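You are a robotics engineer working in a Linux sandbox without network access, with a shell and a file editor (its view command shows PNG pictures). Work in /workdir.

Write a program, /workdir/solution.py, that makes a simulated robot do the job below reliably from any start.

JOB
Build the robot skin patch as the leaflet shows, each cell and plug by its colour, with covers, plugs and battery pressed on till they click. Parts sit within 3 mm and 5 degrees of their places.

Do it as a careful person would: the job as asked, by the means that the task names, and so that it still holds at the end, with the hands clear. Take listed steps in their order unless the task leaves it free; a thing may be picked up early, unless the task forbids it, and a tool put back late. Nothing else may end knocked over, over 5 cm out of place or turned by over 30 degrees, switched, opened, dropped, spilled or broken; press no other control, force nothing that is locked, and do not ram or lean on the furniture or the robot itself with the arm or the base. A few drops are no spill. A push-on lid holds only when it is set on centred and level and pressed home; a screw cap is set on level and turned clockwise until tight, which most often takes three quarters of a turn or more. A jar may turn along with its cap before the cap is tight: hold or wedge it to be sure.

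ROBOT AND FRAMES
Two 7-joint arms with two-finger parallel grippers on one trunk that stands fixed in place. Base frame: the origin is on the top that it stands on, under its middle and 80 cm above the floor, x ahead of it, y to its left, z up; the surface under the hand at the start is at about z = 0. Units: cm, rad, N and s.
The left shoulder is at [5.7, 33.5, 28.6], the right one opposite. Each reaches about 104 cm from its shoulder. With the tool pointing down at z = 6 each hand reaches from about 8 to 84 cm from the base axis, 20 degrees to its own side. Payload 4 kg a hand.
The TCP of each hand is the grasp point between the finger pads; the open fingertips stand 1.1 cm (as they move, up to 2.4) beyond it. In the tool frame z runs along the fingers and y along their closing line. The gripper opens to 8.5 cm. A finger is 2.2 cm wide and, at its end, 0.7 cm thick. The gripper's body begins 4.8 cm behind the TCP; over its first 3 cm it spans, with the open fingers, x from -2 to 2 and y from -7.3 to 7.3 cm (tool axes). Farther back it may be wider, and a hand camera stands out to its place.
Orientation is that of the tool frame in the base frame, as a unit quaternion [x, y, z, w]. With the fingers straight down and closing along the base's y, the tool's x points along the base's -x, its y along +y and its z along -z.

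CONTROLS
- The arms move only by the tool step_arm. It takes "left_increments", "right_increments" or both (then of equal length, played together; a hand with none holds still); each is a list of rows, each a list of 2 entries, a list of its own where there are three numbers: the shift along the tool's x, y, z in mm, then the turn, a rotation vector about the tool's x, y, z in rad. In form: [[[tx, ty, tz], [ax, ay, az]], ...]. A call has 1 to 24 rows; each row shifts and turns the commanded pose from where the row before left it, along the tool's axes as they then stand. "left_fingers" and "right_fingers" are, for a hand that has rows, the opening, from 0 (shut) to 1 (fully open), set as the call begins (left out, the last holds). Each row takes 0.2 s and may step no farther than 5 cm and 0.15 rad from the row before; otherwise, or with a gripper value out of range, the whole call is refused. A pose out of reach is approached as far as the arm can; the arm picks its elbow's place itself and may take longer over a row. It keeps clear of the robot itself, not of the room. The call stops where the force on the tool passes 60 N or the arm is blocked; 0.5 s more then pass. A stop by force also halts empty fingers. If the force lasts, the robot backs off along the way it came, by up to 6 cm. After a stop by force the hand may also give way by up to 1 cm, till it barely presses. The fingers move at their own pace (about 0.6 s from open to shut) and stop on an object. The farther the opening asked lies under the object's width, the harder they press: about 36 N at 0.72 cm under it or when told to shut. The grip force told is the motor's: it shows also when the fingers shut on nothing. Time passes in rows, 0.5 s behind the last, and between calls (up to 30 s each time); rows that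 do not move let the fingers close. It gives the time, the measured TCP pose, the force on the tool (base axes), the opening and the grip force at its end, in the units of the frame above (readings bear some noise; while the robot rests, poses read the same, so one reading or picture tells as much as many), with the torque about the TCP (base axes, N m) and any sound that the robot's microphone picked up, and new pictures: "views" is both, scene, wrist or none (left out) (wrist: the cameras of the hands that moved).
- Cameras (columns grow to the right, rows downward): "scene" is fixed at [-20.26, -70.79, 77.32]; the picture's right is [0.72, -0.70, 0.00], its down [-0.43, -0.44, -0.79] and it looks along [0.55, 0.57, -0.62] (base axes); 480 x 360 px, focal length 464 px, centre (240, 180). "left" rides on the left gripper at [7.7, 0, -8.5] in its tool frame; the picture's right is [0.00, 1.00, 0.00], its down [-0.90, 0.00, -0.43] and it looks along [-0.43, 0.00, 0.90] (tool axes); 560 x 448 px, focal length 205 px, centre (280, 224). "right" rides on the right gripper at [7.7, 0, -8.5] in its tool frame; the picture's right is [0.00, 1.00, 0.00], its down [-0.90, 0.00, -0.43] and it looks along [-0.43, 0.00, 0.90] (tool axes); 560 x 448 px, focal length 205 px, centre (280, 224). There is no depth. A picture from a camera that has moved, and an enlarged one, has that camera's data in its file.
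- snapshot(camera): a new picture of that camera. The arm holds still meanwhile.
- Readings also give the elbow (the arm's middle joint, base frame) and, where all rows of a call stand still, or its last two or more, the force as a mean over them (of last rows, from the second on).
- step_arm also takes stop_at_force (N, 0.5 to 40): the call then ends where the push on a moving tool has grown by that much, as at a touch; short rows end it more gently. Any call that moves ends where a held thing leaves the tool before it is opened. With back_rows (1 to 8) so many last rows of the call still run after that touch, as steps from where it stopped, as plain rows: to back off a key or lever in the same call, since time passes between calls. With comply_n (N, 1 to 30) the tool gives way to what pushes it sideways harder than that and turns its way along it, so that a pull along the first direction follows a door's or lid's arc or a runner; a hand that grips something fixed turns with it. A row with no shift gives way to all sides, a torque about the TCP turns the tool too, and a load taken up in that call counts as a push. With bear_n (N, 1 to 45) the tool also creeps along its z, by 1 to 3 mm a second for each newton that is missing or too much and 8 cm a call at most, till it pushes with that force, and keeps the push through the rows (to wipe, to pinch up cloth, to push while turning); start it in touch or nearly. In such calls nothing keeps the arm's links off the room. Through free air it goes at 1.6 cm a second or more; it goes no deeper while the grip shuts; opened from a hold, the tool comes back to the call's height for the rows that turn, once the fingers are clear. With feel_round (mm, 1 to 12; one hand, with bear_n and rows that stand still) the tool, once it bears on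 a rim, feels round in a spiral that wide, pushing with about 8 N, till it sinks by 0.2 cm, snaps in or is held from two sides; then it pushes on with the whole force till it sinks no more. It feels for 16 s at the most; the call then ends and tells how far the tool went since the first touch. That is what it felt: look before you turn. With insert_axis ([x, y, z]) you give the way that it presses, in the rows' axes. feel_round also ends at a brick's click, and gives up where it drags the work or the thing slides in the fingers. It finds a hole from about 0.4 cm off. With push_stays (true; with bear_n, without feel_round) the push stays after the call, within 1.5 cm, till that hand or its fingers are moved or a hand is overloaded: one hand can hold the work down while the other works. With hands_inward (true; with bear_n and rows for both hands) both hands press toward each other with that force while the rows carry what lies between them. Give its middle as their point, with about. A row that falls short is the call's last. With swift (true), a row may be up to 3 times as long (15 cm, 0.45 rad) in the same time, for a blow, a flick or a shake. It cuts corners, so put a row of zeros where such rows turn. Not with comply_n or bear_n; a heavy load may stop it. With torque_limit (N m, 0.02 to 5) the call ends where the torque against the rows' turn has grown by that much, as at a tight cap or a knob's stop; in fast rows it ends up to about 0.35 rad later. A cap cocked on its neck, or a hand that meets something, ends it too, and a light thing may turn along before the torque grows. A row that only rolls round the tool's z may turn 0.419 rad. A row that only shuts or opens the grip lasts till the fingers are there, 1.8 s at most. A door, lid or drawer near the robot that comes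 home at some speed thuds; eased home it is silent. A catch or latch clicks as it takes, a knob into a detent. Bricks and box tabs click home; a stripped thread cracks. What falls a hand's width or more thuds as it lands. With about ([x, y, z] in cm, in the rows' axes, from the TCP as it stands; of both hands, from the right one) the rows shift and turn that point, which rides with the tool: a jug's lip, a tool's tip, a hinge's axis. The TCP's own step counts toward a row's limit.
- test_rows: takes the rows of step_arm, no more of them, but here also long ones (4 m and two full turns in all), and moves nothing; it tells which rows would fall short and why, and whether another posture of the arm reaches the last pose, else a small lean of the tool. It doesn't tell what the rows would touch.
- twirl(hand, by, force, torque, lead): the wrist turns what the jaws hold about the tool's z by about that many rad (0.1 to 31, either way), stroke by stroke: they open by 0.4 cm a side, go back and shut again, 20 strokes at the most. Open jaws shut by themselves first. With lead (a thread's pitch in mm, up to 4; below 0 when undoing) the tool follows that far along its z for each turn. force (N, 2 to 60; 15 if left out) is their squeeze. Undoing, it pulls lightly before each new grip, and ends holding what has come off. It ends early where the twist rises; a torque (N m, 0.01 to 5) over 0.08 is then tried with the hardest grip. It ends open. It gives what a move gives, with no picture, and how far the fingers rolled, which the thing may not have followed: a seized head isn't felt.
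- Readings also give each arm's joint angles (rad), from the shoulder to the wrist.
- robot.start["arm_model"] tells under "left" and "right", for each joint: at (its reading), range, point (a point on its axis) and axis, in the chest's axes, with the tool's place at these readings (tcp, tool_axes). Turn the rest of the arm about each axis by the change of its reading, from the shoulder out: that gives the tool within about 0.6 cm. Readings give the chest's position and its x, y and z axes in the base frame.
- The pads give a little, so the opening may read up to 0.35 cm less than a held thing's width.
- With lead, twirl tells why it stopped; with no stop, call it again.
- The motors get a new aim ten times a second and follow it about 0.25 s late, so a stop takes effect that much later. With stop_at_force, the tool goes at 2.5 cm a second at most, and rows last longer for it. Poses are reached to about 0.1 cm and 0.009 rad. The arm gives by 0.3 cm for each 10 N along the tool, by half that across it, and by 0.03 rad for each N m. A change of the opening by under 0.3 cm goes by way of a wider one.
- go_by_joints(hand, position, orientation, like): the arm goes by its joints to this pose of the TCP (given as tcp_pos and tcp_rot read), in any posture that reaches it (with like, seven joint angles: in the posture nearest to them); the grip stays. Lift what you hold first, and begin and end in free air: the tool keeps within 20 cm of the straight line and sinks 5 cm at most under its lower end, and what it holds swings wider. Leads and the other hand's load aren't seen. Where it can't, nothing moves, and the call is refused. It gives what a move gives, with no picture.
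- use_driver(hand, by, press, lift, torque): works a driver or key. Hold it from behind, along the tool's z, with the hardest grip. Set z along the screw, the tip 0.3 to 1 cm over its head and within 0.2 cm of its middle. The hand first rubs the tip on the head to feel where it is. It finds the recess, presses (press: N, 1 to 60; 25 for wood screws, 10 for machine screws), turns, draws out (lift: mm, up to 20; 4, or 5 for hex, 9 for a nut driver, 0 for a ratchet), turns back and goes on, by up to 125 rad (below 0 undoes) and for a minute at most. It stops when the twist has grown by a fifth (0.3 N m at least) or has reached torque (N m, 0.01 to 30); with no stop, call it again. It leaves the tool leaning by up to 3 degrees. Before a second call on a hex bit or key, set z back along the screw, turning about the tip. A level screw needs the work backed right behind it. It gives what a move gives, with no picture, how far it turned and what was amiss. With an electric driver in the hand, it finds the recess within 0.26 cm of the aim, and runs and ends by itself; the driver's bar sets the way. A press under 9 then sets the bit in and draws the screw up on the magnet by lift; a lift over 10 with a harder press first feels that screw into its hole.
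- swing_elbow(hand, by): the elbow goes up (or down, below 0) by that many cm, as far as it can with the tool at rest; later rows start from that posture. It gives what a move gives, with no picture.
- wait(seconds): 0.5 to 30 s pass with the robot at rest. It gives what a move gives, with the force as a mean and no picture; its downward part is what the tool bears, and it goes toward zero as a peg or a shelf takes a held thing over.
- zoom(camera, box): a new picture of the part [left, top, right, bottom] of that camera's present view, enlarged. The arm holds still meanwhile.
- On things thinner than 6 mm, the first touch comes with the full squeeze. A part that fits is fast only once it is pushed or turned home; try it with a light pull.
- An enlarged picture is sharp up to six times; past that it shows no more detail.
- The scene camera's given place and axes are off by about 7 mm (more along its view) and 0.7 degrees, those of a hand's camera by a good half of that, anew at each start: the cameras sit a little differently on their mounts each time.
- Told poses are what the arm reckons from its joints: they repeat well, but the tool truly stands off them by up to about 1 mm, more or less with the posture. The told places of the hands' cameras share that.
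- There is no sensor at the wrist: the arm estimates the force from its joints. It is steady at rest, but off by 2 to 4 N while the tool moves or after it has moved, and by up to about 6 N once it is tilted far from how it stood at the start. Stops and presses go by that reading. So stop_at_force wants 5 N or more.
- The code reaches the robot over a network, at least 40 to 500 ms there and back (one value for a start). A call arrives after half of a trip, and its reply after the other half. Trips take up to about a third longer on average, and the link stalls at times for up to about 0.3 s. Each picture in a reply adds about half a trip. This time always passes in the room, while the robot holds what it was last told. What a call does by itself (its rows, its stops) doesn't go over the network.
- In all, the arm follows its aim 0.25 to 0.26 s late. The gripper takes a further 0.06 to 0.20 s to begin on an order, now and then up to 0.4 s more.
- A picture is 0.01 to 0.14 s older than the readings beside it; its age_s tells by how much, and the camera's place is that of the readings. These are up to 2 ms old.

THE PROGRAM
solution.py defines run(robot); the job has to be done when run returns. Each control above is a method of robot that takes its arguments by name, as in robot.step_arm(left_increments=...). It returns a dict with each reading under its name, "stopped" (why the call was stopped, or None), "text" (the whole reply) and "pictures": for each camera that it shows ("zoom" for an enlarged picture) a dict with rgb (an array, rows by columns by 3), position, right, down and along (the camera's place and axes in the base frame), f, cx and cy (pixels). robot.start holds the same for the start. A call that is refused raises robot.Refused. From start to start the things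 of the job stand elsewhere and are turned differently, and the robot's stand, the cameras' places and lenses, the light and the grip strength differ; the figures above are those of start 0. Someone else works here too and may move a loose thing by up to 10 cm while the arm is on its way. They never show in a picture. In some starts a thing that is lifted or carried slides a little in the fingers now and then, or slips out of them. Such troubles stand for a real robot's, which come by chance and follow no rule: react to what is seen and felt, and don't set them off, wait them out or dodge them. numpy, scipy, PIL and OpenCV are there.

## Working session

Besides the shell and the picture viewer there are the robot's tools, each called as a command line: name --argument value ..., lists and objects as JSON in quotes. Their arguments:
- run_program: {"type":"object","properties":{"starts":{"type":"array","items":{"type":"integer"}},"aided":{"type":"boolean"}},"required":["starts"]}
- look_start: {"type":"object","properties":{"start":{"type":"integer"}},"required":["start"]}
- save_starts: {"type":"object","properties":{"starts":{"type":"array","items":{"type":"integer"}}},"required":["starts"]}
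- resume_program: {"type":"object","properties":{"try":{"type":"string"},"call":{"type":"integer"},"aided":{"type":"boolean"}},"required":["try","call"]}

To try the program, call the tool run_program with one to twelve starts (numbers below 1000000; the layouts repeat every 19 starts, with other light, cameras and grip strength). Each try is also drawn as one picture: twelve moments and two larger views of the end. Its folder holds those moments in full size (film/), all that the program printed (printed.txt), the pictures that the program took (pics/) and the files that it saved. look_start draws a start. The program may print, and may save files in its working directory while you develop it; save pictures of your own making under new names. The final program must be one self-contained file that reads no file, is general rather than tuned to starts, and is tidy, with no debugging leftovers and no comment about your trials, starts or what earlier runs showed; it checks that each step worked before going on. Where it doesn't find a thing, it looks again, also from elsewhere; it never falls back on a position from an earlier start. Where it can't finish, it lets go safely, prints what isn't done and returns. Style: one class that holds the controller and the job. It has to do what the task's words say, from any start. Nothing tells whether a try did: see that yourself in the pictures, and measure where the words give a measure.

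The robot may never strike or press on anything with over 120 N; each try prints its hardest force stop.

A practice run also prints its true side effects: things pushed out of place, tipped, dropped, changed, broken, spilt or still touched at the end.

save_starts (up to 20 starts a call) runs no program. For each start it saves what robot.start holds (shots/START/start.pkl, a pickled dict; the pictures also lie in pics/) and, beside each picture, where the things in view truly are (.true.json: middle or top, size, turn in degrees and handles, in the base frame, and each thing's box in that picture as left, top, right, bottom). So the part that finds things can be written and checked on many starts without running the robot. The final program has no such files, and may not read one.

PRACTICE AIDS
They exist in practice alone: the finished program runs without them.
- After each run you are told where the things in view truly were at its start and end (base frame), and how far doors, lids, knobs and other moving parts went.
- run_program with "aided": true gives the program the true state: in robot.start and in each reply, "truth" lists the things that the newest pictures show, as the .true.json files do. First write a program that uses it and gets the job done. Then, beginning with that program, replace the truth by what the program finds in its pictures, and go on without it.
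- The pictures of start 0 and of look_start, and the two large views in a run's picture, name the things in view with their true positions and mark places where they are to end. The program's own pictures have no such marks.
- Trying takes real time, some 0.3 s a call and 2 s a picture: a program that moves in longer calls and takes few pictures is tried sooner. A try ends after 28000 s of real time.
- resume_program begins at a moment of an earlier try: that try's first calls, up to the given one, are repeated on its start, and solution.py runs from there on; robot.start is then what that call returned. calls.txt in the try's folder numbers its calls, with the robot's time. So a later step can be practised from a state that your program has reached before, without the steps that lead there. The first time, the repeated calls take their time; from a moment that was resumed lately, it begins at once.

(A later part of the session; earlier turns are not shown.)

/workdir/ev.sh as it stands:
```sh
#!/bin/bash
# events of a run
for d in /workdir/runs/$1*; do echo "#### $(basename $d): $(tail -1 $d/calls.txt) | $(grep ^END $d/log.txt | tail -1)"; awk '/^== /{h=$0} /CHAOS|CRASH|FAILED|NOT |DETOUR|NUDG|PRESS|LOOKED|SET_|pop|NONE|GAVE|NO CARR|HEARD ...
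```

run_program --starts '[91,92,93,94,95,96,97,98,99,100,101,105]'

```text
start 91: the program ran to its end; ended at 902 s after 536 calls; force stops 0; side effects: none; picture: runs/021_start91/film.png
truly, at the start (base frame, cm): skin carrier middle [23.3, -5.1, 1.0], turned -93.0 degrees; range cell middle [31.2, 29.9, 1.5], turned -90.0 degrees; force cell middle [40.8, 24.9, 1.5], turned -59.0 degrees; heat cell middle [42.9, 38.5, 1.2], turned 35.0 degrees; force cell middle [35.9, 35.5, 1.5], turned -81.0 degrees; force cell middle [29.9, 21.7, 1.5], turned -61.0 degrees; range cell middle [38.0, 29.9, 1.5], turned -90.0 degrees; heat cell middle [38.0, 16.3, 1.5], turned -90.0 degrees; skin hub middle [19.4, -28.9, 1.4], turned 120.0 degrees; cell cover middle [38.2, -23.0, 1.5], turned -90.0 degrees; cell cover middle [38.2, -30.0, 1.5], turned -90.0 degrees; cell cover middle [40.7, -36.4, 1.5], turned 179.0 degrees; cell cover middle [37.5, -47.0, 1.5], turned -9.0 degrees; cell cover middle [31.9, -22.9, 1.5], turned 90.0 degrees; cell cover middle [30.7, -30.0, 1.5], turned -90.0 degrees; cell cover middle [30.9, -39.0, 1.5], turned -98.0 degrees
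truly, at the end (base frame, cm): skin carrier middle [23.3, -5.1, 1.0], turned -93.0 degrees; range cell middle [23.5, -1.1, 2.3], turned -153.0 degrees; force cell middle [28.5, 1.4, 2.3], turned -93.0 degrees; heat cell middle [18.5, -3.7, 2.3], turned 27.0 degrees; force cell middle [23.8, 4.5, 2.3], turned -93.0 degrees; force cell middle [23.2, -6.7, 2.3], turned -93.0 degrees; range cell middle [18.8, 1.9, 2.3], turned -153.0 degrees; heat cell middle [28.2, -4.2, 2.3], turned -153.0 degrees; skin hub middle [25.7, -14.5, 2.3], turned -93.0 degrees; cell cover middle [18.5, -3.7, 2.4], turned -33.0 degrees; cell cover middle [28.2, -4.1, 2.4], turned -153.0 degrees; cell cover middle [18.8, 1.9, 2.4], turned 87.0 degrees; cell cover middle [23.5, -1.1, 2.4], turned -33.0 degrees; cell cover middle [23.2, -6.7, 2.4], turned -33.0 degrees; terminator plug middle [22.1, -14.3, 3.7], turned 43.0 degrees; lamp plug middle [25.5, -14.4, 4.0], turned -51.0 degrees
The skin patch is built.

start 92: the program ran to its end; ended at 1039 s after 515 calls; force stops 0; side effects: none; picture: runs/021_start92/film.png
truly, at the start (base frame, cm): skin carrier middle [23.4, -3.0, 1.0], turned -93.0 degrees; range cell middle [27.7, 29.5, 1.5], turned -69.0 degrees; force cell middle [33.0, 23.1, 1.5], turned -90.0 degrees; heat cell middle [36.1, 36.6, 1.5], turned -1.0 degrees; force cell middle [29.2, 39.8, 1.5], turned 115.0 degrees; force cell middle [26.2, 23.1, 1.5], turned -90.0 degrees; range cell middle [33.0, 29.9, 1.5], turned -90.0 degrees; heat cell middle [31.6, 17.7, 1.5], turned 78.0 degrees; skin hub middle [14.9, -21.9, 1.4], turned -59.0 degrees; cell cover middle [33.2, -23.0, 1.5], turned -90.0 degrees; cell cover middle [34.7, -30.0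, 1.5], turned 79.0 degrees; cell cover middle [33.2, -37.0, 1.5], turned -90.0 degrees; cell cover middle [31.1, -54.9, 0.9], turned 45.0 degrees; cell cover middle [25.7, -23.0, 1.5], turned -90.0 degrees; cell cover middle [25.7, -30.0, 1.5], turned -90.0 degrees; cell cover middle [25.7, -37.0, 1.5], turned -90.0 degrees
truly, at the end (base frame, cm): skin carrier middle [23.4, -3.0, 1.0], turned -93.0 degrees; range cell middle [23.6, 0.9, 2.3], turned -153.0 degrees; force cell middle [28.6, 3.5, 2.3], turned -153.0 degrees; heat cell middle [18.6, -1.6, 2.3], turned -33.0 degrees; force cell middle [23.9, 6.5, 2.3], turned 27.0 degrees; force cell middle [23.3, -4.7, 2.3], turned -153.0 degrees; range cell middle [18.9, 4.0, 2.3], turned -153.0 degrees; heat cell middle [28.3, -2.1, 2.3], turned 87.0 degrees; skin hub middle [25.7, -12.4, 2.3], turned -93.0 degrees; cell cover middle [23.3, -4.6, 2.4], turned -93.0 degrees; cell cover middle [28.6, 3.5, 2.4], turned 87.0 degrees; cell cover middle [18.9, 4.0, 2.4], turned -33.0 degrees; cell cover middle [18.6, -1.6, 2.4], turned 147.0 degrees; cell cover middle [23.6, 1.0, 2.4], turned -93.0 degrees; cell cover middle [28.3, -2.1, 2.4], turned -93.0 degrees; terminator plug middle [22.1, -12.2, 3.7], turned 155.0 degrees
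The skin patch is built.

start 93: the program ran to its end; ended at 841 s after 490 calls; force stops 0; side effects: none; picture: runs/021_start93/film.png
truly, at the start (base frame, cm): skin carrier middle [27.2, 2.7, 1.0], turned -86.0 degrees; range cell middle [31.2, 34.9, 1.5], turned -90.0 degrees; force cell middle [38.0, 28.1, 1.5], turned -90.0 degrees; heat cell middle [39.8, 43.1, 1.5], turned -20.0 degrees; force cell middle [28.4, 46.1, 1.4], turned -121.0 degrees; force cell middle [29.0, 23.3, 1.5], turned -2.0 degrees; range cell middle [38.0, 34.9, 1.5], turned -90.0 degrees; heat cell middle [35.1, 21.7, 1.5], turned 76.0 degrees; skin hub middle [22.3, -24.9, 1.5], turned -43.0 degrees; cell cover middle [40.2, -19.5, 1.5], turned -95.0 degrees; cell cover middle [39.6, -26.5, 1.5], turned -95.0 degrees; cell cover middle [40.6, -35.7, 1.5], turned -104.0 degrees; cell cover middle [30.5, -49.5, 0.9], turned -69.0 degrees; cell cover middle [32.7, -18.9, 1.5], turned -95.0 degrees; cell cover middle [32.1, -25.8, 1.5], turned -95.0 degrees; cell cover middle [31.5, -32.8, 1.5], turned -95.0 degrees
truly, at the end (base frame, cm): skin carrier middle [27.2, 2.7, 1.0], turned -86.0 degrees; range cell middle [27.0, 6.6, 2.3], turned -146.0 degrees; force cell middle [31.6, 9.8, 2.3], turned -146.0 degrees; heat cell middle [22.3, 3.5, 2.3], turned -86.0 degrees; force cell middle [26.6, 12.2, 2.3], turned 153.0 degrees; force cell middle [27.4, 1.1, 2.3], turned -26.0 degrees; range cell middle [21.9, 9.1, 2.3], turned -146.0 degrees; heat cell middle [32.0, 4.2, 2.3], turned 34.0 degrees; skin hub middle [30.6, -6.3, 2.3], turned -86.0 degrees; cell cover middle [27.3, 1.1, 2.4], turned -86.0 degrees; cell cover middle [31.6, 9.8, 2.4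], turned -26.0 degrees; cell cover middle [22.3, 3.6, 2.4], turned 34.0 degrees; cell cover middle [26.9, 6.7, 2.4], turned -86.0 degrees; cell cover middle [32.0, 4.2, 2.4], turned -146.0 degrees; terminator plug middle [27.0, -6.6, 3.7], turned 92.0 degrees; lamp plug middle [30.4, -6.4, 4.0], turned 126.0 degrees
The skin patch is built.

start 94: the program ran to its end; ended at 920 s after 511 calls; force stops 0; side effects: none; picture: runs/021_start94/film.png
truly, at the start (base frame, cm): skin carrier middle [29.8, 4.8, 1.0], turned -91.0 degrees; range cell middle [31.2, 39.9, 1.5], turned -90.0 degrees; force cell middle [41.0, 33.6, 1.5], turned -13.0 degrees; heat cell middle [42.3, 49.9, 1.3], turned 58.0 degrees; force cell middle [31.2, 46.7, 1.5], turned -90.0 degrees; force cell middle [32.6, 35.0, 1.5], turned -157.0 degrees; range cell middle [42.1, 38.8, 1.4], turned 179.0 degrees; heat cell middle [34.7, 24.2, 1.5], turned -74.0 degrees; skin hub middle [20.0, -19.6, 1.5], turned 81.0 degrees; cell cover middle [38.2, -13.0, 1.5], turned -90.0 degrees; cell cover middle [38.2, -20.0, 1.5], turned -90.0 degrees; cell cover middle [38.2, -27.0, 1.5], turned -90.0 degrees; cell cover middle [39.2, -38.2, 1.4], turned 165.0 degrees; cell cover middle [30.7, -13.0, 1.5], turned -90.0 degrees; cell cover middle [30.7, -20.0, 1.5], turned -90.0 degrees; cell cover middle [30.7, -27.0, 1.5], turned -90.0 degrees
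truly, at the end (base frame, cm): skin carrier middle [29.8, 4.8, 1.0], turned -91.0 degrees; range cell middle [29.9, 8.7, 2.3], turned -91.0 degrees; force cell middle [34.8, 11.5, 2.3], turned -151.0 degrees; heat cell middle [25.0, 6.1, 2.3], turned -152.0 degrees; force cell middle [30.0, 14.3, 2.3], turned -151.0 degrees; force cell middle [29.8, 3.2, 2.3], turned 149.0 degrees; range cell middle [25.1, 11.6, 2.3], turned -31.0 degrees; heat cell middle [34.7, 5.8, 2.3], turned -91.0 degrees; skin hub middle [32.4, -4.5, 2.3], turned -91.0 degrees; cell cover middle [29.8, 3.2, 2.4], turned -90.0 degrees; cell cover middle [34.8, 11.5, 2.4], turned -91.0 degrees; cell cover middle [30.0, 14.4, 2.4], turned 29.0 degrees; cell cover middle [29.9, 8.8, 2.4], turned -91.0 degrees; cell cover middle [34.7, 5.9, 2.4], turned -151.0 degrees; cell cover middle [25.0, 6.1, 2.4], turned -31.0 degrees; terminator plug middle [28.8, -4.4, 3.7], turned 167.0 degrees
The skin patch is built.

start 95: the program ran to its end; ended at 825 s after 514 calls; force stops 0; side effects: none; picture: runs/021_start95/film.png
truly, at the start (base frame, cm): skin carrier middle [28.1, 2.6, 1.0], turned -90.0 degrees; range cell middle [27.5, 33.3, 1.5], turned 5.0 degrees; force cell middle [38.4, 29.1, 1.5], turned -90.0 degrees; heat cell middle [33.7, 46.0, 1.5], turned -104.0 degrees; force cell middle [27.7, 41.9, 1.5], turned -175.0 degrees; force cell middle [29.2, 27.9, 1.5], turned -89.0 degrees; range cell middle [38.3, 35.9, 1.5], turned -90.0 degrees; heat cell middle [33.3, 21.7, 1.5], turned -97.0 degrees; skin hub middle [22.7, -24.7, 1.5], turned -7.0 degrees; cell cover middle [40.8, -17.8, 1.4], turned -12.0 degrees; cell cover middle [37.3, -26.6, 1.5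], turned -94.0 degrees; cell cover middle [38.6, -34.8, 1.5], turned -70.0 degrees; cell cover middle [36.0, -43.1, 1.5], turned 67.0 degrees; cell cover middle [30.3, -19.1, 1.5], turned -94.0 degrees; cell cover middle [29.8, -26.1, 1.5], turned -94.0 degrees; cell cover middle [29.3, -33.1, 1.5], turned -94.0 degrees
truly, at the end (base frame, cm): skin carrier middle [28.1, 2.6, 1.0], turned -90.0 degrees; range cell middle [23.2, 9.3, 2.3], turned -90.0 degrees; force cell middle [33.0, 9.4, 2.3], turned -149.0 degrees; heat cell middle [23.3, 3.7, 2.3], turned 150.0 degrees; force cell middle [28.1, 12.2, 2.3], turned 90.0 degrees; force cell middle [28.1, 0.9, 2.3], turned -149.0 degrees; range cell middle [28.1, 6.5, 2.3], turned -149.0 degrees; heat cell middle [33.0, 3.8, 2.3], turned -150.0 degrees; skin hub middle [31.0, -6.6, 2.3], turned -90.0 degrees; cell cover middle [28.1, 1.0, 2.4], turned 150.0 degrees; cell cover middle [32.9, 9.4, 2.4], turned -30.0 degrees; cell cover middle [23.2, 9.3, 2.4], turned -90.0 degrees; cell cover middle [23.3, 3.7, 2.4], turned 150.0 degrees; cell cover middle [28.1, 6.6, 2.4], turned -90.0 degrees; cell cover middle [33.0, 3.8, 2.4], turned -149.0 degrees; cell cover middle [28.1, 12.2, 2.4], turned 30.0 degrees
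The skin patch is built.

start 96: the program ran to its end; ended at 773 s after 504 calls; force stops 0; side effects: none; picture: runs/021_start96/film.png
truly, at the start (base frame, cm): skin carrier middle [26.3, 0.4, 1.0], turned 1.0 degrees; range cell middle [31.2, 34.9, 1.5], turned -90.0 degrees; force cell middle [36.4, 21.5, 1.5], turned -96.0 degrees; heat cell middle [37.2, 46.8, 1.2], turned -13.0 degrees; force cell middle [34.2, 40.2, 1.5], turned -38.0 degrees; force cell middle [30.8, 24.5, 1.5], turned -150.0 degrees; range cell middle [38.0, 34.9, 1.5], turned -90.0 degrees; heat cell middle [39.0, 16.3, 1.3], turned -62.0 degrees; skin hub middle [21.4, -22.8, 1.5], turned -8.0 degrees; cell cover middle [38.1, -17.2, 1.5], turned -95.0 degrees; cell cover middle [37.4, -24.1, 1.5], turned -95.0 degrees; cell cover middle [38.2, -34.4, 1.5], turned -51.0 degrees; cell cover middle [36.2, -47.7, 0.9], turned -97.0 degrees; cell cover middle [30.6, -16.5, 1.5], turned -95.0 degrees; cell cover middle [29.9, -23.4, 1.5], turned -95.0 degrees; cell cover middle [29.3, -30.4, 1.5], turned -95.0 degrees
truly, at the end (base frame, cm): skin carrier middle [26.3, 0.4, 1.0], turned 1.0 degrees; range cell middle [22.4, 0.3, 2.3], turned 121.0 degrees; force cell middle [19.5, 5.1, 2.3], turned -179.0 degrees; heat cell middle [25.3, -4.5, 2.3], turned -119.0 degrees; force cell middle [16.7, 0.2, 2.3], turned -119.0 degrees; force cell middle [27.9, 0.4, 2.3], turned 121.0 degrees; range cell middle [19.6, -4.6, 2.3], turned -179.0 degrees; heat cell middle [25.1, 5.2, 2.3], turned -59.0 degrees; skin hub middle [35.5, 3.5, 2.3], turned 1.0 degrees; cell cover middle [27.9, 0.5, 2.4], turned -119.0 degrees; cell cover middle [19.4, 5.1, 2.4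], turned 61.0 degrees; cell cover middle [19.6, -4.6, 2.4], turned 61.0 degrees; cell cover middle [25.2, -4.4, 2.4], turned -58.0 degrees; cell cover middle [22.3, 0.4, 2.4], turned -59.0 degrees; cell cover middle [25.0, 5.3, 2.4], turned -59.0 degrees; cell cover middle [16.7, 0.2, 2.4], turned -58.0 degrees
The skin patch is built.

start 97: the program ran to its end; ended at 801 s after 513 calls; force stops 0; side effects: none; picture: runs/021_start97/film.png
truly, at the start (base frame, cm): skin carrier middle [27.3, -4.4, 1.0], turned -96.0 degrees; range cell middle [29.7, 27.3, 1.5], turned -155.0 degrees; force cell middle [38.0, 23.1, 1.5], turned -90.0 degrees; heat cell middle [40.9, 36.0, 1.5], turned 147.0 degrees; force cell middle [34.3, 35.9, 1.5], turned 169.0 degrees; force cell middle [32.0, 14.9, 1.5], turned -109.0 degrees; range cell middle [38.0, 29.9, 1.5], turned -90.0 degrees; heat cell middle [40.6, 13.1, 1.5], turned -18.0 degrees; skin hub middle [19.2, -32.2, 1.4], turned 61.0 degrees; cell cover middle [38.2, -23.0, 1.5], turned -90.0 degrees; cell cover middle [38.2, -30.0, 1.5], turned -90.0 degrees; cell cover middle [38.2, -37.0, 1.5], turned -90.0 degrees; cell cover middle [29.0, -53.9, 0.9], turned -48.0 degrees; cell cover middle [30.7, -23.0, 1.5], turned -90.0 degrees; cell cover middle [30.7, -30.0, 1.5], turned -90.0 degrees; cell cover middle [30.7, -37.0, 1.5], turned -90.0 degrees
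truly, at the end (base frame, cm): skin carrier middle [27.3, -4.3, 1.0], turned -96.0 degrees; range cell middle [27.8, -0.4, 2.3], turned 144.0 degrees; force cell middle [32.9, 1.9, 2.3], turned -156.0 degrees; heat cell middle [22.7, -2.6, 2.3], turned 24.0 degrees; force cell middle [28.4, 5.2, 2.3], turned 84.0 degrees; force cell middle [27.2, -5.9, 2.3], turned -156.0 degrees; range cell middle [23.3, 2.9, 2.3], turned -156.0 degrees; heat cell middle [32.3, -3.7, 2.3], turned -36.0 degrees; skin hub middle [29.1, -13.8, 2.3], turned -96.0 degrees; cell cover middle [27.2, -5.9, 2.4], turned -96.0 degrees; cell cover middle [32.9, 1.9, 2.4], turned -96.0 degrees; cell cover middle [23.3, 2.9, 2.4], turned -96.0 degrees; cell cover middle [22.6, -2.6, 2.4], turned 24.0 degrees; cell cover middle [27.8, -0.4, 2.4], turned -96.0 degrees; cell cover middle [32.3, -3.7, 2.4], turned -96.0 degrees; cell cover middle [28.4, 5.2, 2.4], turned 24.0 degrees
The skin patch is built.

start 98: the program ran to its end; ended at 948 s after 579 calls; force stops 0; side effects: none; picture: runs/021_start98/film.png
truly, at the start (base frame, cm): skin carrier middle [23.8, -12.4, 1.0], turned -95.0 degrees; range cell middle [27.2, 18.8, 1.5], turned 103.0 degrees; force cell middle [31.3, 12.4, 1.5], turned -157.0 degrees; heat cell middle [31.4, 30.2, 1.5], turned 127.0 degrees; force cell middle [26.2, 26.7, 1.5], turned -90.0 degrees; force cell middle [26.2, 13.1, 1.5], turned -90.0 degrees; range cell middle [36.1, 18.1, 1.5], turned 87.0 degrees; heat cell middle [33.0, 6.3, 1.5], turned -90.0 degrees; skin hub middle [18.4, -35.9, 1.5], turned -1.0 degrees; cell cover middle [33.1, -31.7, 1.5], turned -91.0 degrees; cell cover middle [33.0, -38.7, 1.5],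 turned -91.0 degrees; cell cover middle [32.8, -45.7, 1.5], turned -91.0 degrees; cell cover middle [32.8, -64.3, 0.9], turned 119.0 degrees; cell cover middle [25.6, -31.5, 1.5], turned -91.0 degrees; cell cover middle [25.5, -38.5, 1.5], turned -91.0 degrees; cell cover middle [25.3, -45.5, 1.5], turned -91.0 degrees
truly, at the end (base frame, cm): skin carrier middle [23.8, -12.4, 1.0], turned -95.0 degrees; range cell middle [24.1, -8.5, 2.3], turned 85.0 degrees; force cell middle [29.2, -6.1, 2.3], turned -155.0 degrees; heat cell middle [19.0, -10.9, 2.3], turned 85.0 degrees; force cell middle [24.6, -2.9, 2.3], turned -155.0 degrees; force cell middle [23.7, -14.0, 2.3], turned -154.0 degrees; range cell middle [19.5, -5.3, 2.3], turned 25.0 degrees; heat cell middle [28.7, -11.6, 2.3], turned -94.0 degrees; skin hub middle [25.8, -21.9, 2.3], turned -95.0 degrees; cell cover middle [23.6, -14.0, 2.4], turned -95.0 degrees; cell cover middle [29.2, -6.0, 2.4], turned 25.0 degrees; cell cover middle [19.5, -5.2, 2.4], turned -95.0 degrees; cell cover middle [19.0, -10.8, 2.4], turned -155.0 degrees; cell cover middle [24.1, -8.4, 2.4], turned -35.0 degrees; cell cover middle [28.7, -11.6, 2.4], turned -94.0 degrees; cell cover middle [24.6, -2.8, 2.4], turned 85.0 degrees
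The skin patch is built.

start 99: the program ran to its end; ended at 786 s after 494 calls; force stops 0; side effects: none; picture: runs/021_start99/film.png
truly, at the start (base frame, cm): skin carrier middle [30.4, -7.3, 1.0], turned -86.0 degrees; range cell middle [31.2, 24.9, 1.5], turned -90.0 degrees; force cell middle [41.4, 17.8, 1.5], turned 11.0 degrees; heat cell middle [41.8, 36.9, 1.2], turned -19.0 degrees; force cell middle [31.2, 31.7, 1.5], turned -90.0 degrees; force cell middle [30.4, 15.8, 1.5], turned 5.0 degrees; range cell middle [36.3, 29.4, 1.5], turned 15.0 degrees; heat cell middle [35.7, 11.5, 1.5], turned 0.0 degrees; skin hub middle [21.1, -31.8, 1.5], turned -15.0 degrees; cell cover middle [38.0, -26.9, 1.5], turned -71.0 degrees; cell cover middle [37.0, -33.9, 1.5], turned -84.0 degrees; cell cover middle [39.6, -39.8, 1.5], turned -178.0 degrees; cell cover middle [37.7, -50.2, 1.5], turned 105.0 degrees; cell cover middle [28.8, -27.7, 1.5], turned -84.0 degrees; cell cover middle [29.5, -34.7, 1.5], turned -84.0 degrees; cell cover middle [30.3, -41.6, 1.5], turned -84.0 degrees
truly, at the end (base frame, cm): skin carrier middle [30.4, -7.3, 1.0], turned -86.0 degrees; range cell middle [30.1, -3.4, 2.3], turned -146.0 degrees; force cell middle [34.8, -0.3, 2.3], turned -86.0 degrees; heat cell middle [25.5, -6.5, 2.3], turned -146.0 degrees; force cell middle [29.8, 2.2, 2.3], turned -146.0 degrees; force cell middle [30.5, -9.0, 2.3], turned -26.0 degrees; range cell middle [25.1, -0.9, 2.3], turned -27.0 degrees; heat cell middle [35.2, -5.8, 2.3], turned -26.0 degrees; skin hub middle [33.9, -16.4, 2.3], turned -86.0 degrees; cell cover middle [30.5, -8.9, 2.4], turned 34.0 degrees; cell cover middle [35.2, -5.8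, 2.4], turned -26.0 degrees; cell cover middle [29.8, 2.2, 2.4], turned -26.0 degrees; cell cover middle [25.5, -6.5, 2.4], turned -146.0 degrees; cell cover middle [30.1, -3.4, 2.4], turned -26.0 degrees; cell cover middle [34.8, -0.2, 2.4], turned -26.0 degrees; cell cover middle [25.1, -0.9, 2.4], turned -86.0 degrees
The skin patch is built.

start 100: the program ran to its end; ended at 848 s after 543 calls; force stops 0; side effects: none; picture: runs/021_start100/film.png
truly, at the start (base frame, cm): skin carrier middle [26.0, -5.8, 1.0], turned -175.0 degrees; range cell middle [31.1, 26.7, 1.5], turned 0.0 degrees; force cell middle [37.5, 16.2, 1.5], turned -53.0 degrees; heat cell middle [36.4, 38.5, 1.5], turned -87.0 degrees; force cell middle [28.9, 39.8, 1.5], turned 64.0 degrees; force cell middle [31.3, 15.9, 1.5], turned 165.0 degrees; range cell middle [37.1, 33.5, 1.5], turned 73.0 degrees; heat cell middle [38.9, 8.4, 0.9], turned -66.0 degrees; skin hub middle [19.1, -32.3, 1.4], turned -52.0 degrees; cell cover middle [39.8, -23.1, 1.5], turned -161.0 degrees; cell cover middle [38.1, -29.4, 1.5], turned -85.0 degrees; cell cover middle [39.0, -39.9, 1.5], turned -160.0 degrees; cell cover middle [31.8, -55.0, 0.9], turned 118.0 degrees; cell cover middle [30.0, -23.1, 1.5], turned -85.0 degrees; cell cover middle [30.7, -30.1, 1.5], turned -85.0 degrees; cell cover middle [31.3, -37.1, 1.5], turned -85.0 degrees
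truly, at the end (base frame, cm): skin carrier middle [26.0, -5.8, 1.0], turned -175.0 degrees; range cell middle [29.9, -5.5, 2.3], turned -55.0 degrees; force cell middle [24.4, -6.0, 2.3], turned -115.0 degrees; heat cell middle [27.6, -10.6, 2.3], turned 125.0 degrees; force cell middle [33.2, -10.1, 2.3], turned -55.0 degrees; force cell middle [35.5, -5.0, 2.3], turned -174.0 degrees; range cell middle [32.3, -0.4, 2.3], turned 65.0 degrees; heat cell middle [26.7, -0.9, 2.3], turned -115.0 degrees; skin hub middle [17.0, -9.5, 2.3], turned -175.0 degrees; cell cover middle [24.4, -6.0, 2.4], turned -175.0 degrees; cell cover middle [33.2, -10.0, 2.4], turned -115.0 degrees; cell cover middle [32.3, -0.4, 2.4], turned -55.0 degrees; cell cover middle [26.7, -0.9, 2.4], turned -175.0 degrees; cell cover middle [29.9, -5.5, 2.4], turned -115.0 degrees; cell cover middle [27.6, -10.6, 2.4], turned 5.0 degrees; cell cover middle [35.5, -5.0, 2.4], turned 5.0 degrees
The skin patch is built.

start 101: the program ran to its end; ended at 807 s after 509 calls; force stops 0; side effects: none; picture: runs/021_start101/film.png
truly, at the start (base frame, cm): skin carrier middle [28.9, 1.9, 1.0], turned -86.0 degrees; range cell middle [31.2, 34.9, 1.5], turned -90.0 degrees; force cell middle [33.3, 22.7, 1.5], turned -70.0 degrees; heat cell middle [42.3, 46.1, 1.3], turned -140.0 degrees; force cell middle [31.2, 41.7, 1.5], turned -90.0 degrees; force cell middle [31.2, 28.1, 1.5], turned -90.0 degrees; range cell middle [38.8, 29.8, 1.5], turned 40.0 degrees; heat cell middle [41.2, 18.6, 1.5], turned -70.0 degrees; skin hub middle [20.1, -29.6, 1.5], turned -120.0 degrees; cell cover middle [38.2, -18.0, 1.5], turned -90.0 degrees; cell cover middle [38.2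, -25.0, 1.5], turned -90.0 degrees; cell cover middle [40.9, -35.3, 1.5], turned 92.0 degrees; cell cover middle [35.5, -43.4, 1.4], turned 103.0 degrees; cell cover middle [30.7, -18.0, 1.5], turned -90.0 degrees; cell cover middle [30.7, -25.0, 1.5], turned -90.0 degrees; cell cover middle [30.7, -32.0, 1.5], turned -90.0 degrees
truly, at the end (base frame, cm): skin carrier middle [28.9, 1.9, 1.0], turned -86.0 degrees; range cell middle [23.7, 8.3, 2.3], turned -146.0 degrees; force cell middle [29.1, 0.2, 2.3], turned -26.0 degrees; heat cell middle [24.0, 2.7, 2.3], turned -146.0 degrees; force cell middle [28.3, 11.4, 2.3], turned -146.0 degrees; force cell middle [33.3, 8.9, 2.3], turned -146.0 degrees; range cell middle [28.7, 5.8, 2.3], turned -26.0 degrees; heat cell middle [33.7, 3.4, 2.3], turned -86.0 degrees; skin hub middle [32.4, -7.2, 2.3], turned -86.0 degrees; cell cover middle [29.1, 0.3, 2.4], turned -86.0 degrees; cell cover middle [33.3, 9.0, 2.4], turned -26.0 degrees; cell cover middle [23.6, 8.3, 2.4], turned 154.0 degrees; cell cover middle [24.0, 2.7, 2.4], turned -146.0 degrees; cell cover middle [28.7, 5.8, 2.4], turned -86.0 degrees; cell cover middle [33.7, 3.4, 2.4], turned -146.0 degrees; cell cover middle [28.3, 11.4, 2.4], turned 34.0 degrees
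The skin patch is built.

start 105: the program ran to its end; ended at 984 s after 549 calls; force stops 0; side effects: none; picture: runs/021_start105/film.png
truly, at the start (base frame, cm): skin carrier middle [21.1, -7.6, 1.0], turned -95.0 degrees; range cell middle [26.2, 24.9, 1.5], turned -90.0 degrees; force cell middle [33.0, 18.1, 1.5], turned -90.0 degrees; heat cell middle [34.2, 36.3, 1.3], turned 102.0 degrees; force cell middle [26.2, 31.7, 1.5], turned -90.0 degrees; force cell middle [26.2, 18.1, 1.5], turned -90.0 degrees; range cell middle [35.9, 26.5, 1.5], turned 118.0 degrees; heat cell middle [28.2, 12.1, 1.5], turned -179.0 degrees; skin hub middle [16.6, -53.7, 1.4], turned 24.0 degrees; cell cover middle [33.2, -28.0, 1.5], turned -90.0 degrees; cell cover middle [33.2, -35.0, 1.5], turned -90.0 degrees; cell cover middle [35.0, -43.5, 1.5], turned 80.0 degrees; cell cover middle [34.7, -52.8, 1.4], turned -148.0 degrees; cell cover middle [23.3, -26.5, 1.5], turned 59.0 degrees; cell cover middle [23.4, -34.2, 1.5], turned -146.0 degrees; cell cover middle [25.7, -42.0, 1.5], turned -90.0 degrees
truly, at the end (base frame, cm): skin carrier middle [21.1, -7.6, 1.0], turned -95.0 degrees; range cell middle [16.8, -0.5, 2.3], turned -95.0 degrees; force cell middle [26.5, -1.3, 2.3], turned -155.0 degrees; heat cell middle [26.1, -6.9, 2.3], turned -35.0 degrees; force cell middle [22.0, 1.9, 2.3], turned -155.0 degrees; force cell middle [21.0, -9.3, 2.3], turned -95.0 degrees; range cell middle [21.4, -3.7, 2.3], turned 85.0 degrees; heat cell middle [16.4, -6.0, 2.3], turned 145.0 degrees; skin hub middle [23.1, -17.1, 2.3], turned -95.0 degrees; cell cover middle [21.0, -9.2, 2.4], turned -95.0 degrees; cell cover middle [26.5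, -1.3, 2.4], turned 25.0 degrees; cell cover middle [16.9, -0.4, 2.4], turned 25.0 degrees; cell cover middle [16.4, -6.0, 2.4], turned -35.0 degrees; cell cover middle [21.5, -3.6, 2.4], turned 85.0 degrees; cell cover middle [26.0, -6.9, 2.4], turned -155.0 degrees; cell cover middle [21.9, 1.9, 2.4], turned 25.0 degrees
The skin patch is built.
```

```bash
cd /workdir; ./ev.sh 021 150 | grep -v "TRAVEL FAILED\|CARRY NONE\|SET_DOWN"; for s in 91 92 93 94 95 96 97 98 99 100 101 105; do echo -n "$s: "; grep -o "snap\|pop\|thud\|crack" runs/021_start$s/log.txt | sort | uniq -c | tr '\n' ' '; done; echo; sed -i "s/for d in sorted(glob.glob('runs\/01\[6-9\]_\*')+glob.glob('runs\/02\*')):/for d in sorted(glob.glob('runs\/'+sys.argv[2]+'*')):/" st3.py; python st3.py "black plug" 021 | cut -c1-170
```

```text
#### 021_start100: 543 848.0 s step_arm | END battery True try 1 cpu 98 real 1561
== orange cell [-1.2, 4.8] c95
  LOOKED AROUND [38.9, 8.3, 0.7]
  PICK FAILED
== cover [-4.0, 0.0] c228
    c243 r t392.9 10 [30.12, -9.34, 8.15] F[0.1, 1.3, -0.8] w0.0  STOP stopped in row 9 (right hand): the held thing left the tool 
  LOOKED AROUND [29.9, -9.5, 6.4]
== hub [9.2, 2.8] c397
  DETOUR right 2.9 w4.0 pick [19.95, -31.42, 3.33] tilt 31.7 yaw 36.0 place [30.0, -31.33, 3.28] tilt 36.0 yaw -90.0 level 1>1
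#### 021_start101: 509 806.6 s step_arm | END battery True try 1 cpu 85 real 1452
== cover [-1.2, 4.8] c261
    c273 r t440.0 15 [33.6, 0.41, 8.71] F[-1.5, 0.1, 2.3] w0.0  STOP stopped in row 14 (right hand): the held thing left the tool 
  LOOKED AROUND [33.3, 0.4, 7.0]
#### 021_start105: 549 983.7 s step_arm | END battery True try 2 cpu 88 real 1670
== orange cell [-1.2, 4.8] c97
  PICK FAILED
== hub [9.2, 2.8] c382
  DETOUR right 2.2 w4.0 pick [16.66, -54.09, 3.23] tilt 13.4 yaw -65.2 place [30.25, -31.35, 3.29] tilt 9.0 yaw 30.0 level 1>1
== battery [9.2, -6.8] c502
  DETOUR right 4.0 w3.0 pick [25.82, -50.84, 3.53] tilt 7.5 yaw -28.2 place [30.29, -30.0, 3.38] tilt 9.0 yaw 0.0 level 1>1
#### 021_start91: 531 901.7 s step_arm | END battery True try 1 cpu 103 real 1575
== orange cell [-1.2, -4.8] c195
  LOOKED AROUND [42.8, 38.5, 1.1]
  PICK FAILED
== hub [9.2, 2.8] c385
    c398 l t664.1 3 [19.88, -28.35, 5.82] F[-0.7, 0.8, -2.1] w0.0  STOP stopped in row 3 (left hand): the held thing left the tool 
  PICK FAILED
#### 021_start92: 510 1038.4 s step_arm | END battery True try 1 cpu 86 real 1796
== cover [1.6, 0.0] c245
  LOOKED AROUND [33.1, -23.1, 1.5]
  PICK FAILED
#### 021_start93: 490 840.9 s step_arm | END battery True try 1 cpu 67 real 1501
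#### 021_start94: 511 919.5 s step_arm | END battery True try 1 cpu 92 real 1594
== cover [-9.6, 0.0] c304
  PICK FAILED
== cover [-1.2, -4.8] c359
  LOOKED AROUND [30.7, -27.0, 1.5]
#### 021_start95: 514 825.0 s step_arm | END battery True try 1 cpu 83 real 1457
== purple cell [-4.0, 0.0] c49
  PICK FAILED
== hub [9.2, 2.8] c379
  PICK FAILED
#### 021_start96: 504 772.7 s step_arm | END battery True try 1 cpu 81 real 1394
== green cell [1.6, 0.0] c75
  LOOKED AROUND [36.4, 21.5, 1.3]
  PICK FAILED
#### 021_start97: 513 800.9 s step_arm | END battery True try 1 cpu 82 real 1520
== cover [-1.2, -4.8] c344
    c364 r t559.8 1 [22.63, -2.67, 4.83] F[-0.5, 0.6, 3.2] w4.68 {'fingers': np.float64(0.55)}  ['heard: pop']
  PRESS_HOME False
  PRESS_HOME True
== hub [9.2, 2.8] c377
  LOOKED AROUND [19.2, -32.2, 1.3]
#### 021_start98: 579 948.2 s step_arm | END battery True try 2 cpu 129 real 1766
SURVEYED ('left', 28, -4)
SURVEYED ('right', 28, -4)
SURVEYED ('right', 22, 7)
== orange cell [-1.2, 4.8] c125
    c137 l t280.1 8 [28.75, -11.63, 9.47] F[0.2, 0.9, -0.9] w0.0  STOP stopped in row 8 (left hand): the held thing left the tool 
  LOOKED AROUND [28.7, -11.6, 7.1]
== cover [-6.8, 4.8] c327
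    c339 r t557.5 24 [31.22, -23.34, 7.09] F[-0.1, 0.1, 0.0] w0.0  STOP stopped in row 13 (right hand): the held thing left the tool 
  LOOKED AROUND [31.1, -23.3, 5.3]
== battery [9.2, -6.8] c532
  DETOUR right 3.7 w3.0 pick [20.99, -54.23, 3.6] tilt 17.9 yaw -3.0 place [30.3, -33.53, 3.41] tilt 18.0 yaw -60.0 level 1>1
#### 021_start99: 494 785.8 s step_arm | END battery True try 1 cpu 80 real 1425
91:      11 snap 92:      11 snap 93:      11 snap 94:      11 snap 95:      11 snap 96:      11 snap 97:       1 pop      12 snap 98:      11 snap 99:      11 snap 100:      11 snap 101:      11 snap 105:      11 snap 
purple cell 24 togo z [-0.05 -0.03  0.    0.03  0.05] xy [0.04 0.07 0.08] dz [-0.12 -0.1   0.    0.06  0.08] feel 0 19 2 fail 0
green cell 36 togo z [-0.09 -0.06 -0.04  0.02  0.04] xy [0.04 0.06 0.07] dz [-0.08 -0.04  0.01  0.05  0.08] feel 0 19 2 fail 0
orange cell 24 togo z [-0.04 -0.02  0.01  0.04  0.06] xy [0.04 0.06 0.07] dz [-0.09 -0.04  0.02  0.06  0.09] feel 0 19 1 fail 0
cover 84 togo z [-0.16 -0.1  -0.06 -0.01  0.02] xy [0.07 0.09 0.13] dz [-0.3  -0.05  0.02  0.08  0.11] feel 0 19 0 fail 0
hub 12 togo z [-0.05 -0.02  0.06  0.1   0.14] xy [0.03 0.08 0.09] dz [-0.04 -0.02  0.05  0.08  0.12] feel 0 19 0 fail 0
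red plug 12 togo z [0.05 0.06 0.08 0.11 0.14] xy [0.06 0.11 0.12] dz [-0.12 -0.11 -0.01  0.05  0.06] feel 0 19 0 fail 0
yellow plug 12 togo z [0.01 0.06 0.1  0.14 0.15] xy [0.09 0.12 0.12] dz [-0.3  -0.19  0.02  0.13  0.17] feel 0 19 0 fail 0
black plug 12 togo z [-0.01  0.    0.06  0.07  0.07] xy [0.04 0.08 0.1 ] dz [-0.05 -0.04  0.    0.08  0.08] feel 0 19 0 fail 0
battery 12 togo z [-0.14 -0.11 -0.01  0.06  0.11] xy [0.09 0.14 0.15] dz [-0.18 -0.1   0.02  0.1   0.1 ] feel 0 19 0 fail 0
021_start100 ok [0.02, -0.03, 0.06] [-0.01, 0.0, -0.04] ['0.68', '0.64'] ('left', '1.7', '9.1', '9.0', '-40.3', '1>1') 
021_start101 ok [-0.03, 0.03, -0.0] [0.01, -0.01, 0.03] ['0.72', '0.74'] ('left', '1.7', '9.1', '9.0', '-11.4', '1>1') 
021_start105 ok [0.02, 0.01, 0.03] [0.0, -0.02, 0.08] ['0.71', '0.70'] ('left', '1.7', '9.4', '9.0', '-19.8', '1>1') 
021_start91 ok [0.07, -0.01, 0.07] [-0.06, -0.01, -0.01] ['0.70', '0.70'] ('left', '1.7', '18.2', '18.0', '-2.6', '1>1') 
021_start92 ok [0.06, 0.03, -0.01] [0.03, -0.02, 0.08] ['0.69', '0.69'] ('left', '1.7', '17.9', '18.0', '-17.7', '1>1') 
021_start93 ok [0.07, 0.03, 0.07] [0.09, -0.04, 0.08] ['0.73', '0.72'] ('left', '1.7', '18.2', '18.0', '-11.2', '1>1') 
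021_start94 ok [0.1, -0.02, 0.07] [0.0, -0.03, -0.01] ['0.66', '0.66'] ('left', '1.7', '18.1', '18.0', '-16.4', '1>1') 
021_start95 ok [0.01, -0.03, 0.07] [-0.02, 0.01, 0.01] ['0.64', '0.64'] ('left', '1.7', '18.0', '18.0', '-14.3', '1>1') 
021_start96 ok [0.02, -0.04, 0.05] [0.0, -0.02, 0.04] ['0.75', '0.73'] ('left', '1.7', '8.9', '9.0', '-89.1', '1>1') 
021_start97 ok [-0.03, 0.04, 0.05] [0.04, -0.05, -0.01] ['0.69', '0.70'] ('left', '1.7', '8.9', '9.0', '-21.6', '1>1') 
021_start98 ok [0.03, 0.02, 0.01] [0.04, -0.02, -0.03] ['0.77', '0.77'] ('left', '1.7', '0.0', '0.0', '-19.7', '1>1') 
021_start99 ok [-0.03, 0.0, 0.06] [0.0, 0.1, -0.05] ['0.68', '0.70'] ('left', '1.7', '25.7', '63.0', '-101.4', '0>1') 
```

View /workdir/runs/021_start91/film.png

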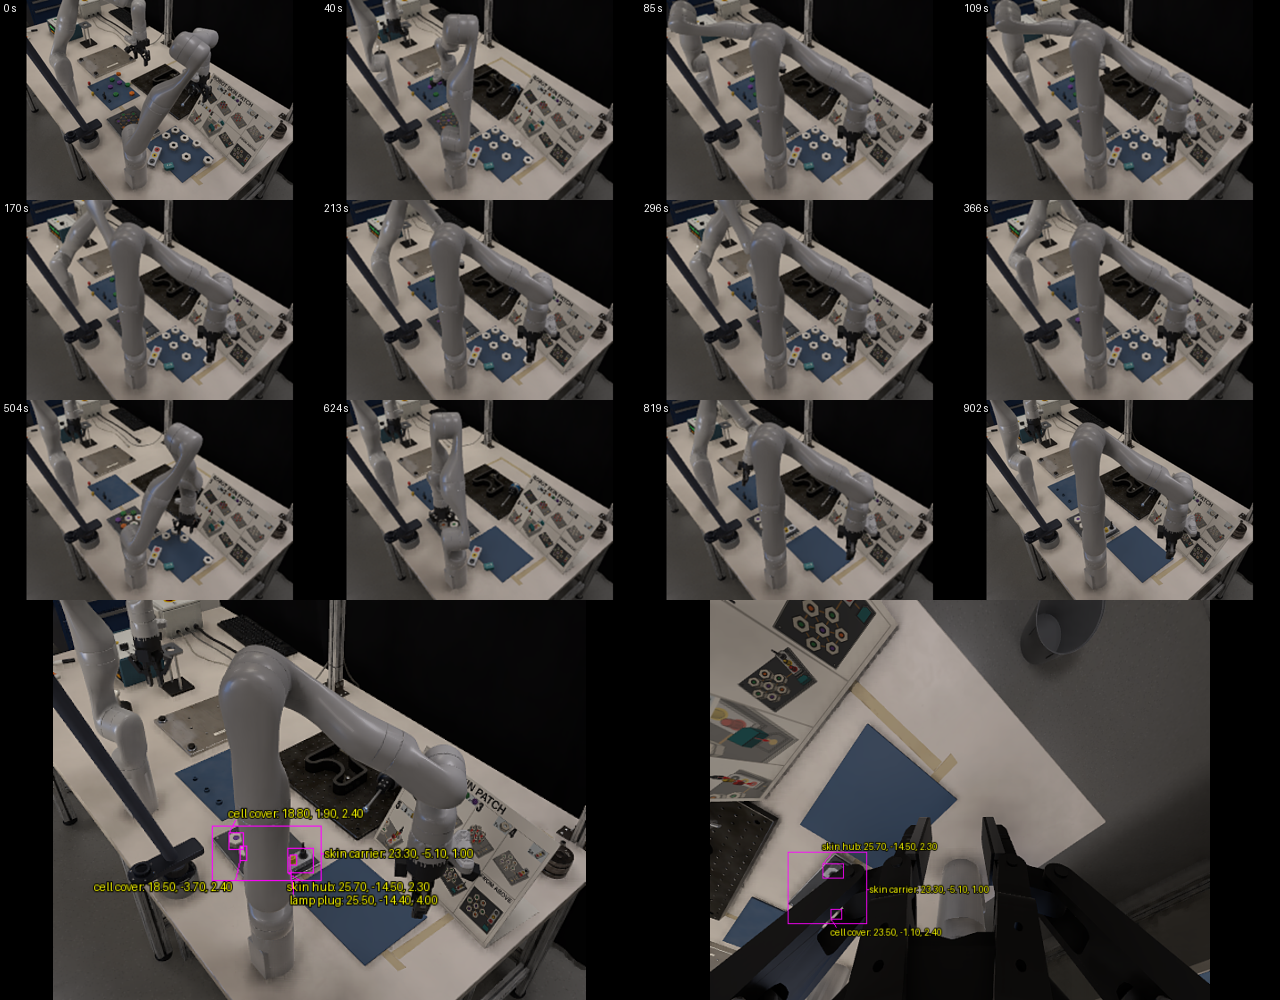

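```bash
cd /workdir && seg(){ awk -v a="c$2 " -v n=$3 'index($0,a)&&!f{f=1} f&&n-->0' runs/$1/log.txt | cut -c1-190; echo; }; seg 021_start97 347 46; grep -B1 "^SURVEYED" runs/021_start98/log.txt | cut -c1-520; grep -A8 "== cover \[-1.2, -4.8\] c352" runs/020_start87/log.txt | grep plan; grep -c pop runs/01[5-9]*/log.txt | grep -v ":0"
```

```text
    c347 r t535.0 4 [25.09, -55.32, 9.73] F[-1.5, 0.8, -0.1] w4.68   
    c348 zoom #106  
  seen cover [29.1, -53.9, 0.8] t0 s0.60
  plan right 2.2 w4.16 pick [29.05, -53.89, 3.45] tilt 0.4 yaw -17.7 place [22.7, -2.58, 4.93] tilt 0.0 yaw 53.6 level 1>1
    c349 r t537.6 1 [25.11, -55.31, 9.73] F[-1.4, 1.1, -0.7] w5.07 {'fingers': np.float64(0.6)}  
    c350 r t539.1 4 [29.1, -53.86, 7.95] F[-1.8, 0.5, 0.7] w5.07   
    c351 zoom #107  
  fit pick s0.56 d[-0.04, 0.02, -0.04] r[0.2, 0.2, 0.0]
    c352 r t540.3 2 [28.95, -53.88, 7.44] F[-0.7, 2.3, 0.5] w5.07   
    c353 r t542.9 10 [28.99, -53.82, 3.36] F[-0.5, -0.7, 0.5] w5.07 {'sf': 7}  
    c354 r t544.5 1 [29.01, -53.9, 3.38] F[-0.8, 0.5, -0.7] w4.16 {'fingers': 0.0}  
    c355 r t545.7 3 [28.98, -53.91, 5.39] F[-0.8, 0.9, 0.1] w4.16   
    c356 r t550.2 19 [22.66, -2.61, 9.89] F[0.6, -0.3, 0.0] w4.16   
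    c357 zoom #108  
  fit measure_grip s0.58 d[-0.01, -0.02, 0.07] r[-0.7, 0.2, -0.7]
    c358 zoom #109  
  fit measure_slot s0.60 d[-0.0, -0.01, 0.0] r[0.1, -0.1, 0.0]
    c359 r t552.8 8 [22.69, -2.63, 7.16] F[-0.8, 0.9, -0.6] w4.16 {'sf': 14}  
    c360 zoom #110  
  fit measure_grip s0.60 d[-0.01, 0.0, -0.0] r[-0.0, 0.1, -0.1]
    c361 r t554.0 2 [22.69, -2.62, 6.76] F[0.0, 1.0, 0.7] w4.16   
    c362 r t556.4 9 [22.69, -2.59, 5.14] F[-2.0, 1.1, 2.8] w4.16 {'sf': 7}  
    c363 r t558.1 6 [22.65, -2.66, 4.77] F[-3.8, -2.7, 15.6] w4.16 {'bear_n': 14}  ['heard: snap']
  seat ok togo [-0.03, -0.03, -0.09] clicks 7
    c364 r t559.8 1 [22.63, -2.67, 4.83] F[-0.5, 0.6, 3.2] w4.68 {'fingers': np.float64(0.55)}  ['heard: pop']
    c365 r t561.1 4 [22.71, -2.68, 7.52] F[-0.8, 1.4, -0.6] w4.68   
END cover True try 1 cpu 54 real 1081
    c366 r t562.6 1 [22.71, -2.67, 7.49] F[-0.4, 0.5, -0.3] w0.0 {'fingers': 0.0}  
    c367 r t563.9 3 [22.75, -2.5, 8.31] F[-1.9, 1.2, -1.5] w0.0   
    c368 r t567.1 13 [22.72, -2.54, 5.71] F[-0.6, 0.1, 0.6] w0.0 {'sf': 7} stop stopped in row 13 (right hand): touch 
    c369 r t568.9 6 [22.72, -2.53, 5.69] F[-2.9, -3.1, 20.3] w0.0 {'bear_n': 20}  
    c370 r t570.2 4 [22.71, -2.54, 8.3] F[-0.6, -0.5, -0.2] w0.0   
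  PRESS_HOME False
    c371 r t571.2 2 [22.7, -2.55, 12.2] F[-0.8, 0.7, -0.3] w0.0   
    c372 zoom #111  
  fit measure_slot s0.58 d[0.03, -0.01, 0.03] r[0.1, -0.1, 0.0]
  fit looks_seated s0.65 d[-0.03, -0.04, -0.09] r[-0.6, 0.2, 0.1]
    c373 r t572.6 1 [22.69, -2.54, 12.19] F[-0.8, 0.4, -0.3] w0.0 {'fingers': 0.0}  
    c374 r t574.0 4 [27.27, -5.95, 8.36] F[-1.7, 1.3, 0.3] w0.0   
    c375 r t577.2 13 [27.22, -5.83, 5.71] F[-1.9, 1.5, 1.4] w0.0 {'sf': 7} stop stopped in row 13 (right hand): touch ['heard: snap']
    c376 r t579.0 6 [27.23, -5.82, 5.69] F[-3.9, -2.1, 18.4] w0.0 {'bear_n': 20}  
    c377 r t580.4 4 [27.3, -5.84, 8.29] F[-2.1, 0.0, 0.3] w0.0   
  PRESS_HOME True
== hub [9.2, 2.8] c377
    c378 r t583.0 9 [22.16, -28.37, 9.84] F[-1.4, 2.1, -1.6] w0.0   
    c379 zoom #112  

  seen hub [18.4, -35.8, 1.7] t1 s0.64; cover [32.9, -38.7, 1.7] t2 s0.58; cover [25.4, -38.5, 1.6] t1 s0.62; cover [25.6, -31.6, 1.7] t1 s0.64; cover [33.0, -31.7, 1.7] t1 s0.60; cover [25.2, -45.5, 1.6] t2 s0.61; cover [32.7, -45.7, 1.6] t3 s0.58; battery [45.6, -46.1, 1.1] t4 s0.35; battery [20.3, -54.2, 1.7] t1 s0.70; orange cell [32.9, 6.3, 1.2] t7 s0.53; black plug [20.5, 7.0, 2.3] t1 s0.64; holder [19.2, 9.0, 0.4] t0 s0.27; holder [19.1, -41.2, 1.0] t0 s0.30
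SURVEYED ('right', 28, 0)
--
  seen orange cell [33.0, 6.3, 1.4] t1 s0.50; black plug [20.6, 7.1, 2.4] t1 s0.66; holder [19.1, 9.5, 1.0] t0 s0.50; green cell [26.2, 13.1, 1.3] t2 s0.53; green cell [31.3, 12.4, 1.3] t2 s0.52; green cell [26.2, 26.7, 1.3] t1 s0.54; orange cell [31.4, 30.3, 1.3] t3 s0.52; purple cell [27.2, 18.8, 1.3] t1 s0.51; purple cell [36.1, 18.1, 1.4] t1 s0.54; red plug [16.9, 23.6, 2.3] t3 s0.75; yellow plug [16.6, 17.2, 2.4] t3 s0.62; holder [19.2, 23.4, 1.0] t0 s0.34; holder [19.4, 16.4, 1.0] t0 s0.39
SURVEYED ('left', 28, 0)
--
  seen orange cell [33.0, 6.3, 1.4] t3 s0.49; black plug [20.6, 7.1, 2.4] t0 s0.66; green cell [26.2, 13.1, 1.3] t1 s0.52; green cell [31.4, 12.4, 1.3] t2 s0.54; green cell [26.2, 26.8, 1.3] t2 s0.53; orange cell [31.4, 30.3, 1.4] t2 s0.50; purple cell [27.2, 18.8, 1.3] t2 s0.52; purple cell [36.1, 18.1, 1.3] t1 s0.54; red plug [16.9, 23.7, 2.4] t3 s0.71; yellow plug [16.6, 17.2, 2.4] t2 s0.61; holder [19.1, 9.6, 1.0] t0 s0.50; holder [19.2, 23.6, 1.0] t0 s0.37; holder [19.0, 16.6, 1.0] t0 s0.64
SURVEYED ('left', 28, -4)
--
  seen hub [18.4, -35.9, 1.7] t1 s0.63; cover [32.9, -38.7, 1.6] t1 s0.61; cover [25.4, -38.5, 1.7] t1 s0.65; cover [25.6, -31.6, 1.6] t1 s0.61; cover [33.0, -31.7, 1.6] t1 s0.59; cover [25.2, -45.5, 1.7] t0 s0.62; cover [32.7, -45.7, 1.6] t1 s0.59; battery [20.3, -54.2, 1.8] t2 s0.69; orange cell [33.0, 6.2, 1.3] t3 s0.53; black plug [20.6, 7.0, 2.4] t1 s0.66; green cell [26.2, 13.0, 1.3] t1 s0.55; green cell [31.3, 12.3, 1.3] t1 s0.57; holder [19.1, 9.4, 1.0] t0 s0.53; holder [19.0, 16.4, 1.0] t0 s0.66
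SURVEYED ('right', 28, -4)
--
  seen hub [18.4, -35.9, 1.7] t1 s0.71; cover [32.8, -38.7, 1.6] t0 s0.57; cover [25.4, -38.6, 1.6] t1 s0.60; cover [25.6, -31.6, 1.6] t1 s0.62; cover [33.0, -31.8, 1.6] t0 s0.59; cover [25.3, -45.5, 1.7] t0 s0.60; cover [32.7, -45.7, 1.7] t0 s0.55; battery [20.4, -54.2, 1.8] t1 s0.60; cover [32.7, -64.1, 1.0] t4 s0.55; holder [30.6, -46.6, 1.0] t0 s0.25
SURVEYED ('right', 22, 7)
  plan right 2.2 w4.16 pick [26.54, -56.52, 3.48] tilt 1.0 yaw -55.6 place [18.26, -2.58, 4.93] tilt 0.0 yaw 63.1 level 1>1
runs/015_start0/log.txt:2
runs/015_start23/log.txt:3
runs/015_start9/log.txt:2
runs/016_start31/log.txt:3
runs/016_start32/log.txt:1
runs/016_start33/log.txt:1
runs/016_start35/log.txt:1
runs/016_start37/log.txt:3
runs/016_start39/log.txt:2
runs/017_start53/log.txt:3
runs/018_start57/log.txt:1
runs/018_start63/log.txt:1
runs/019_start75/log.txt:2
```

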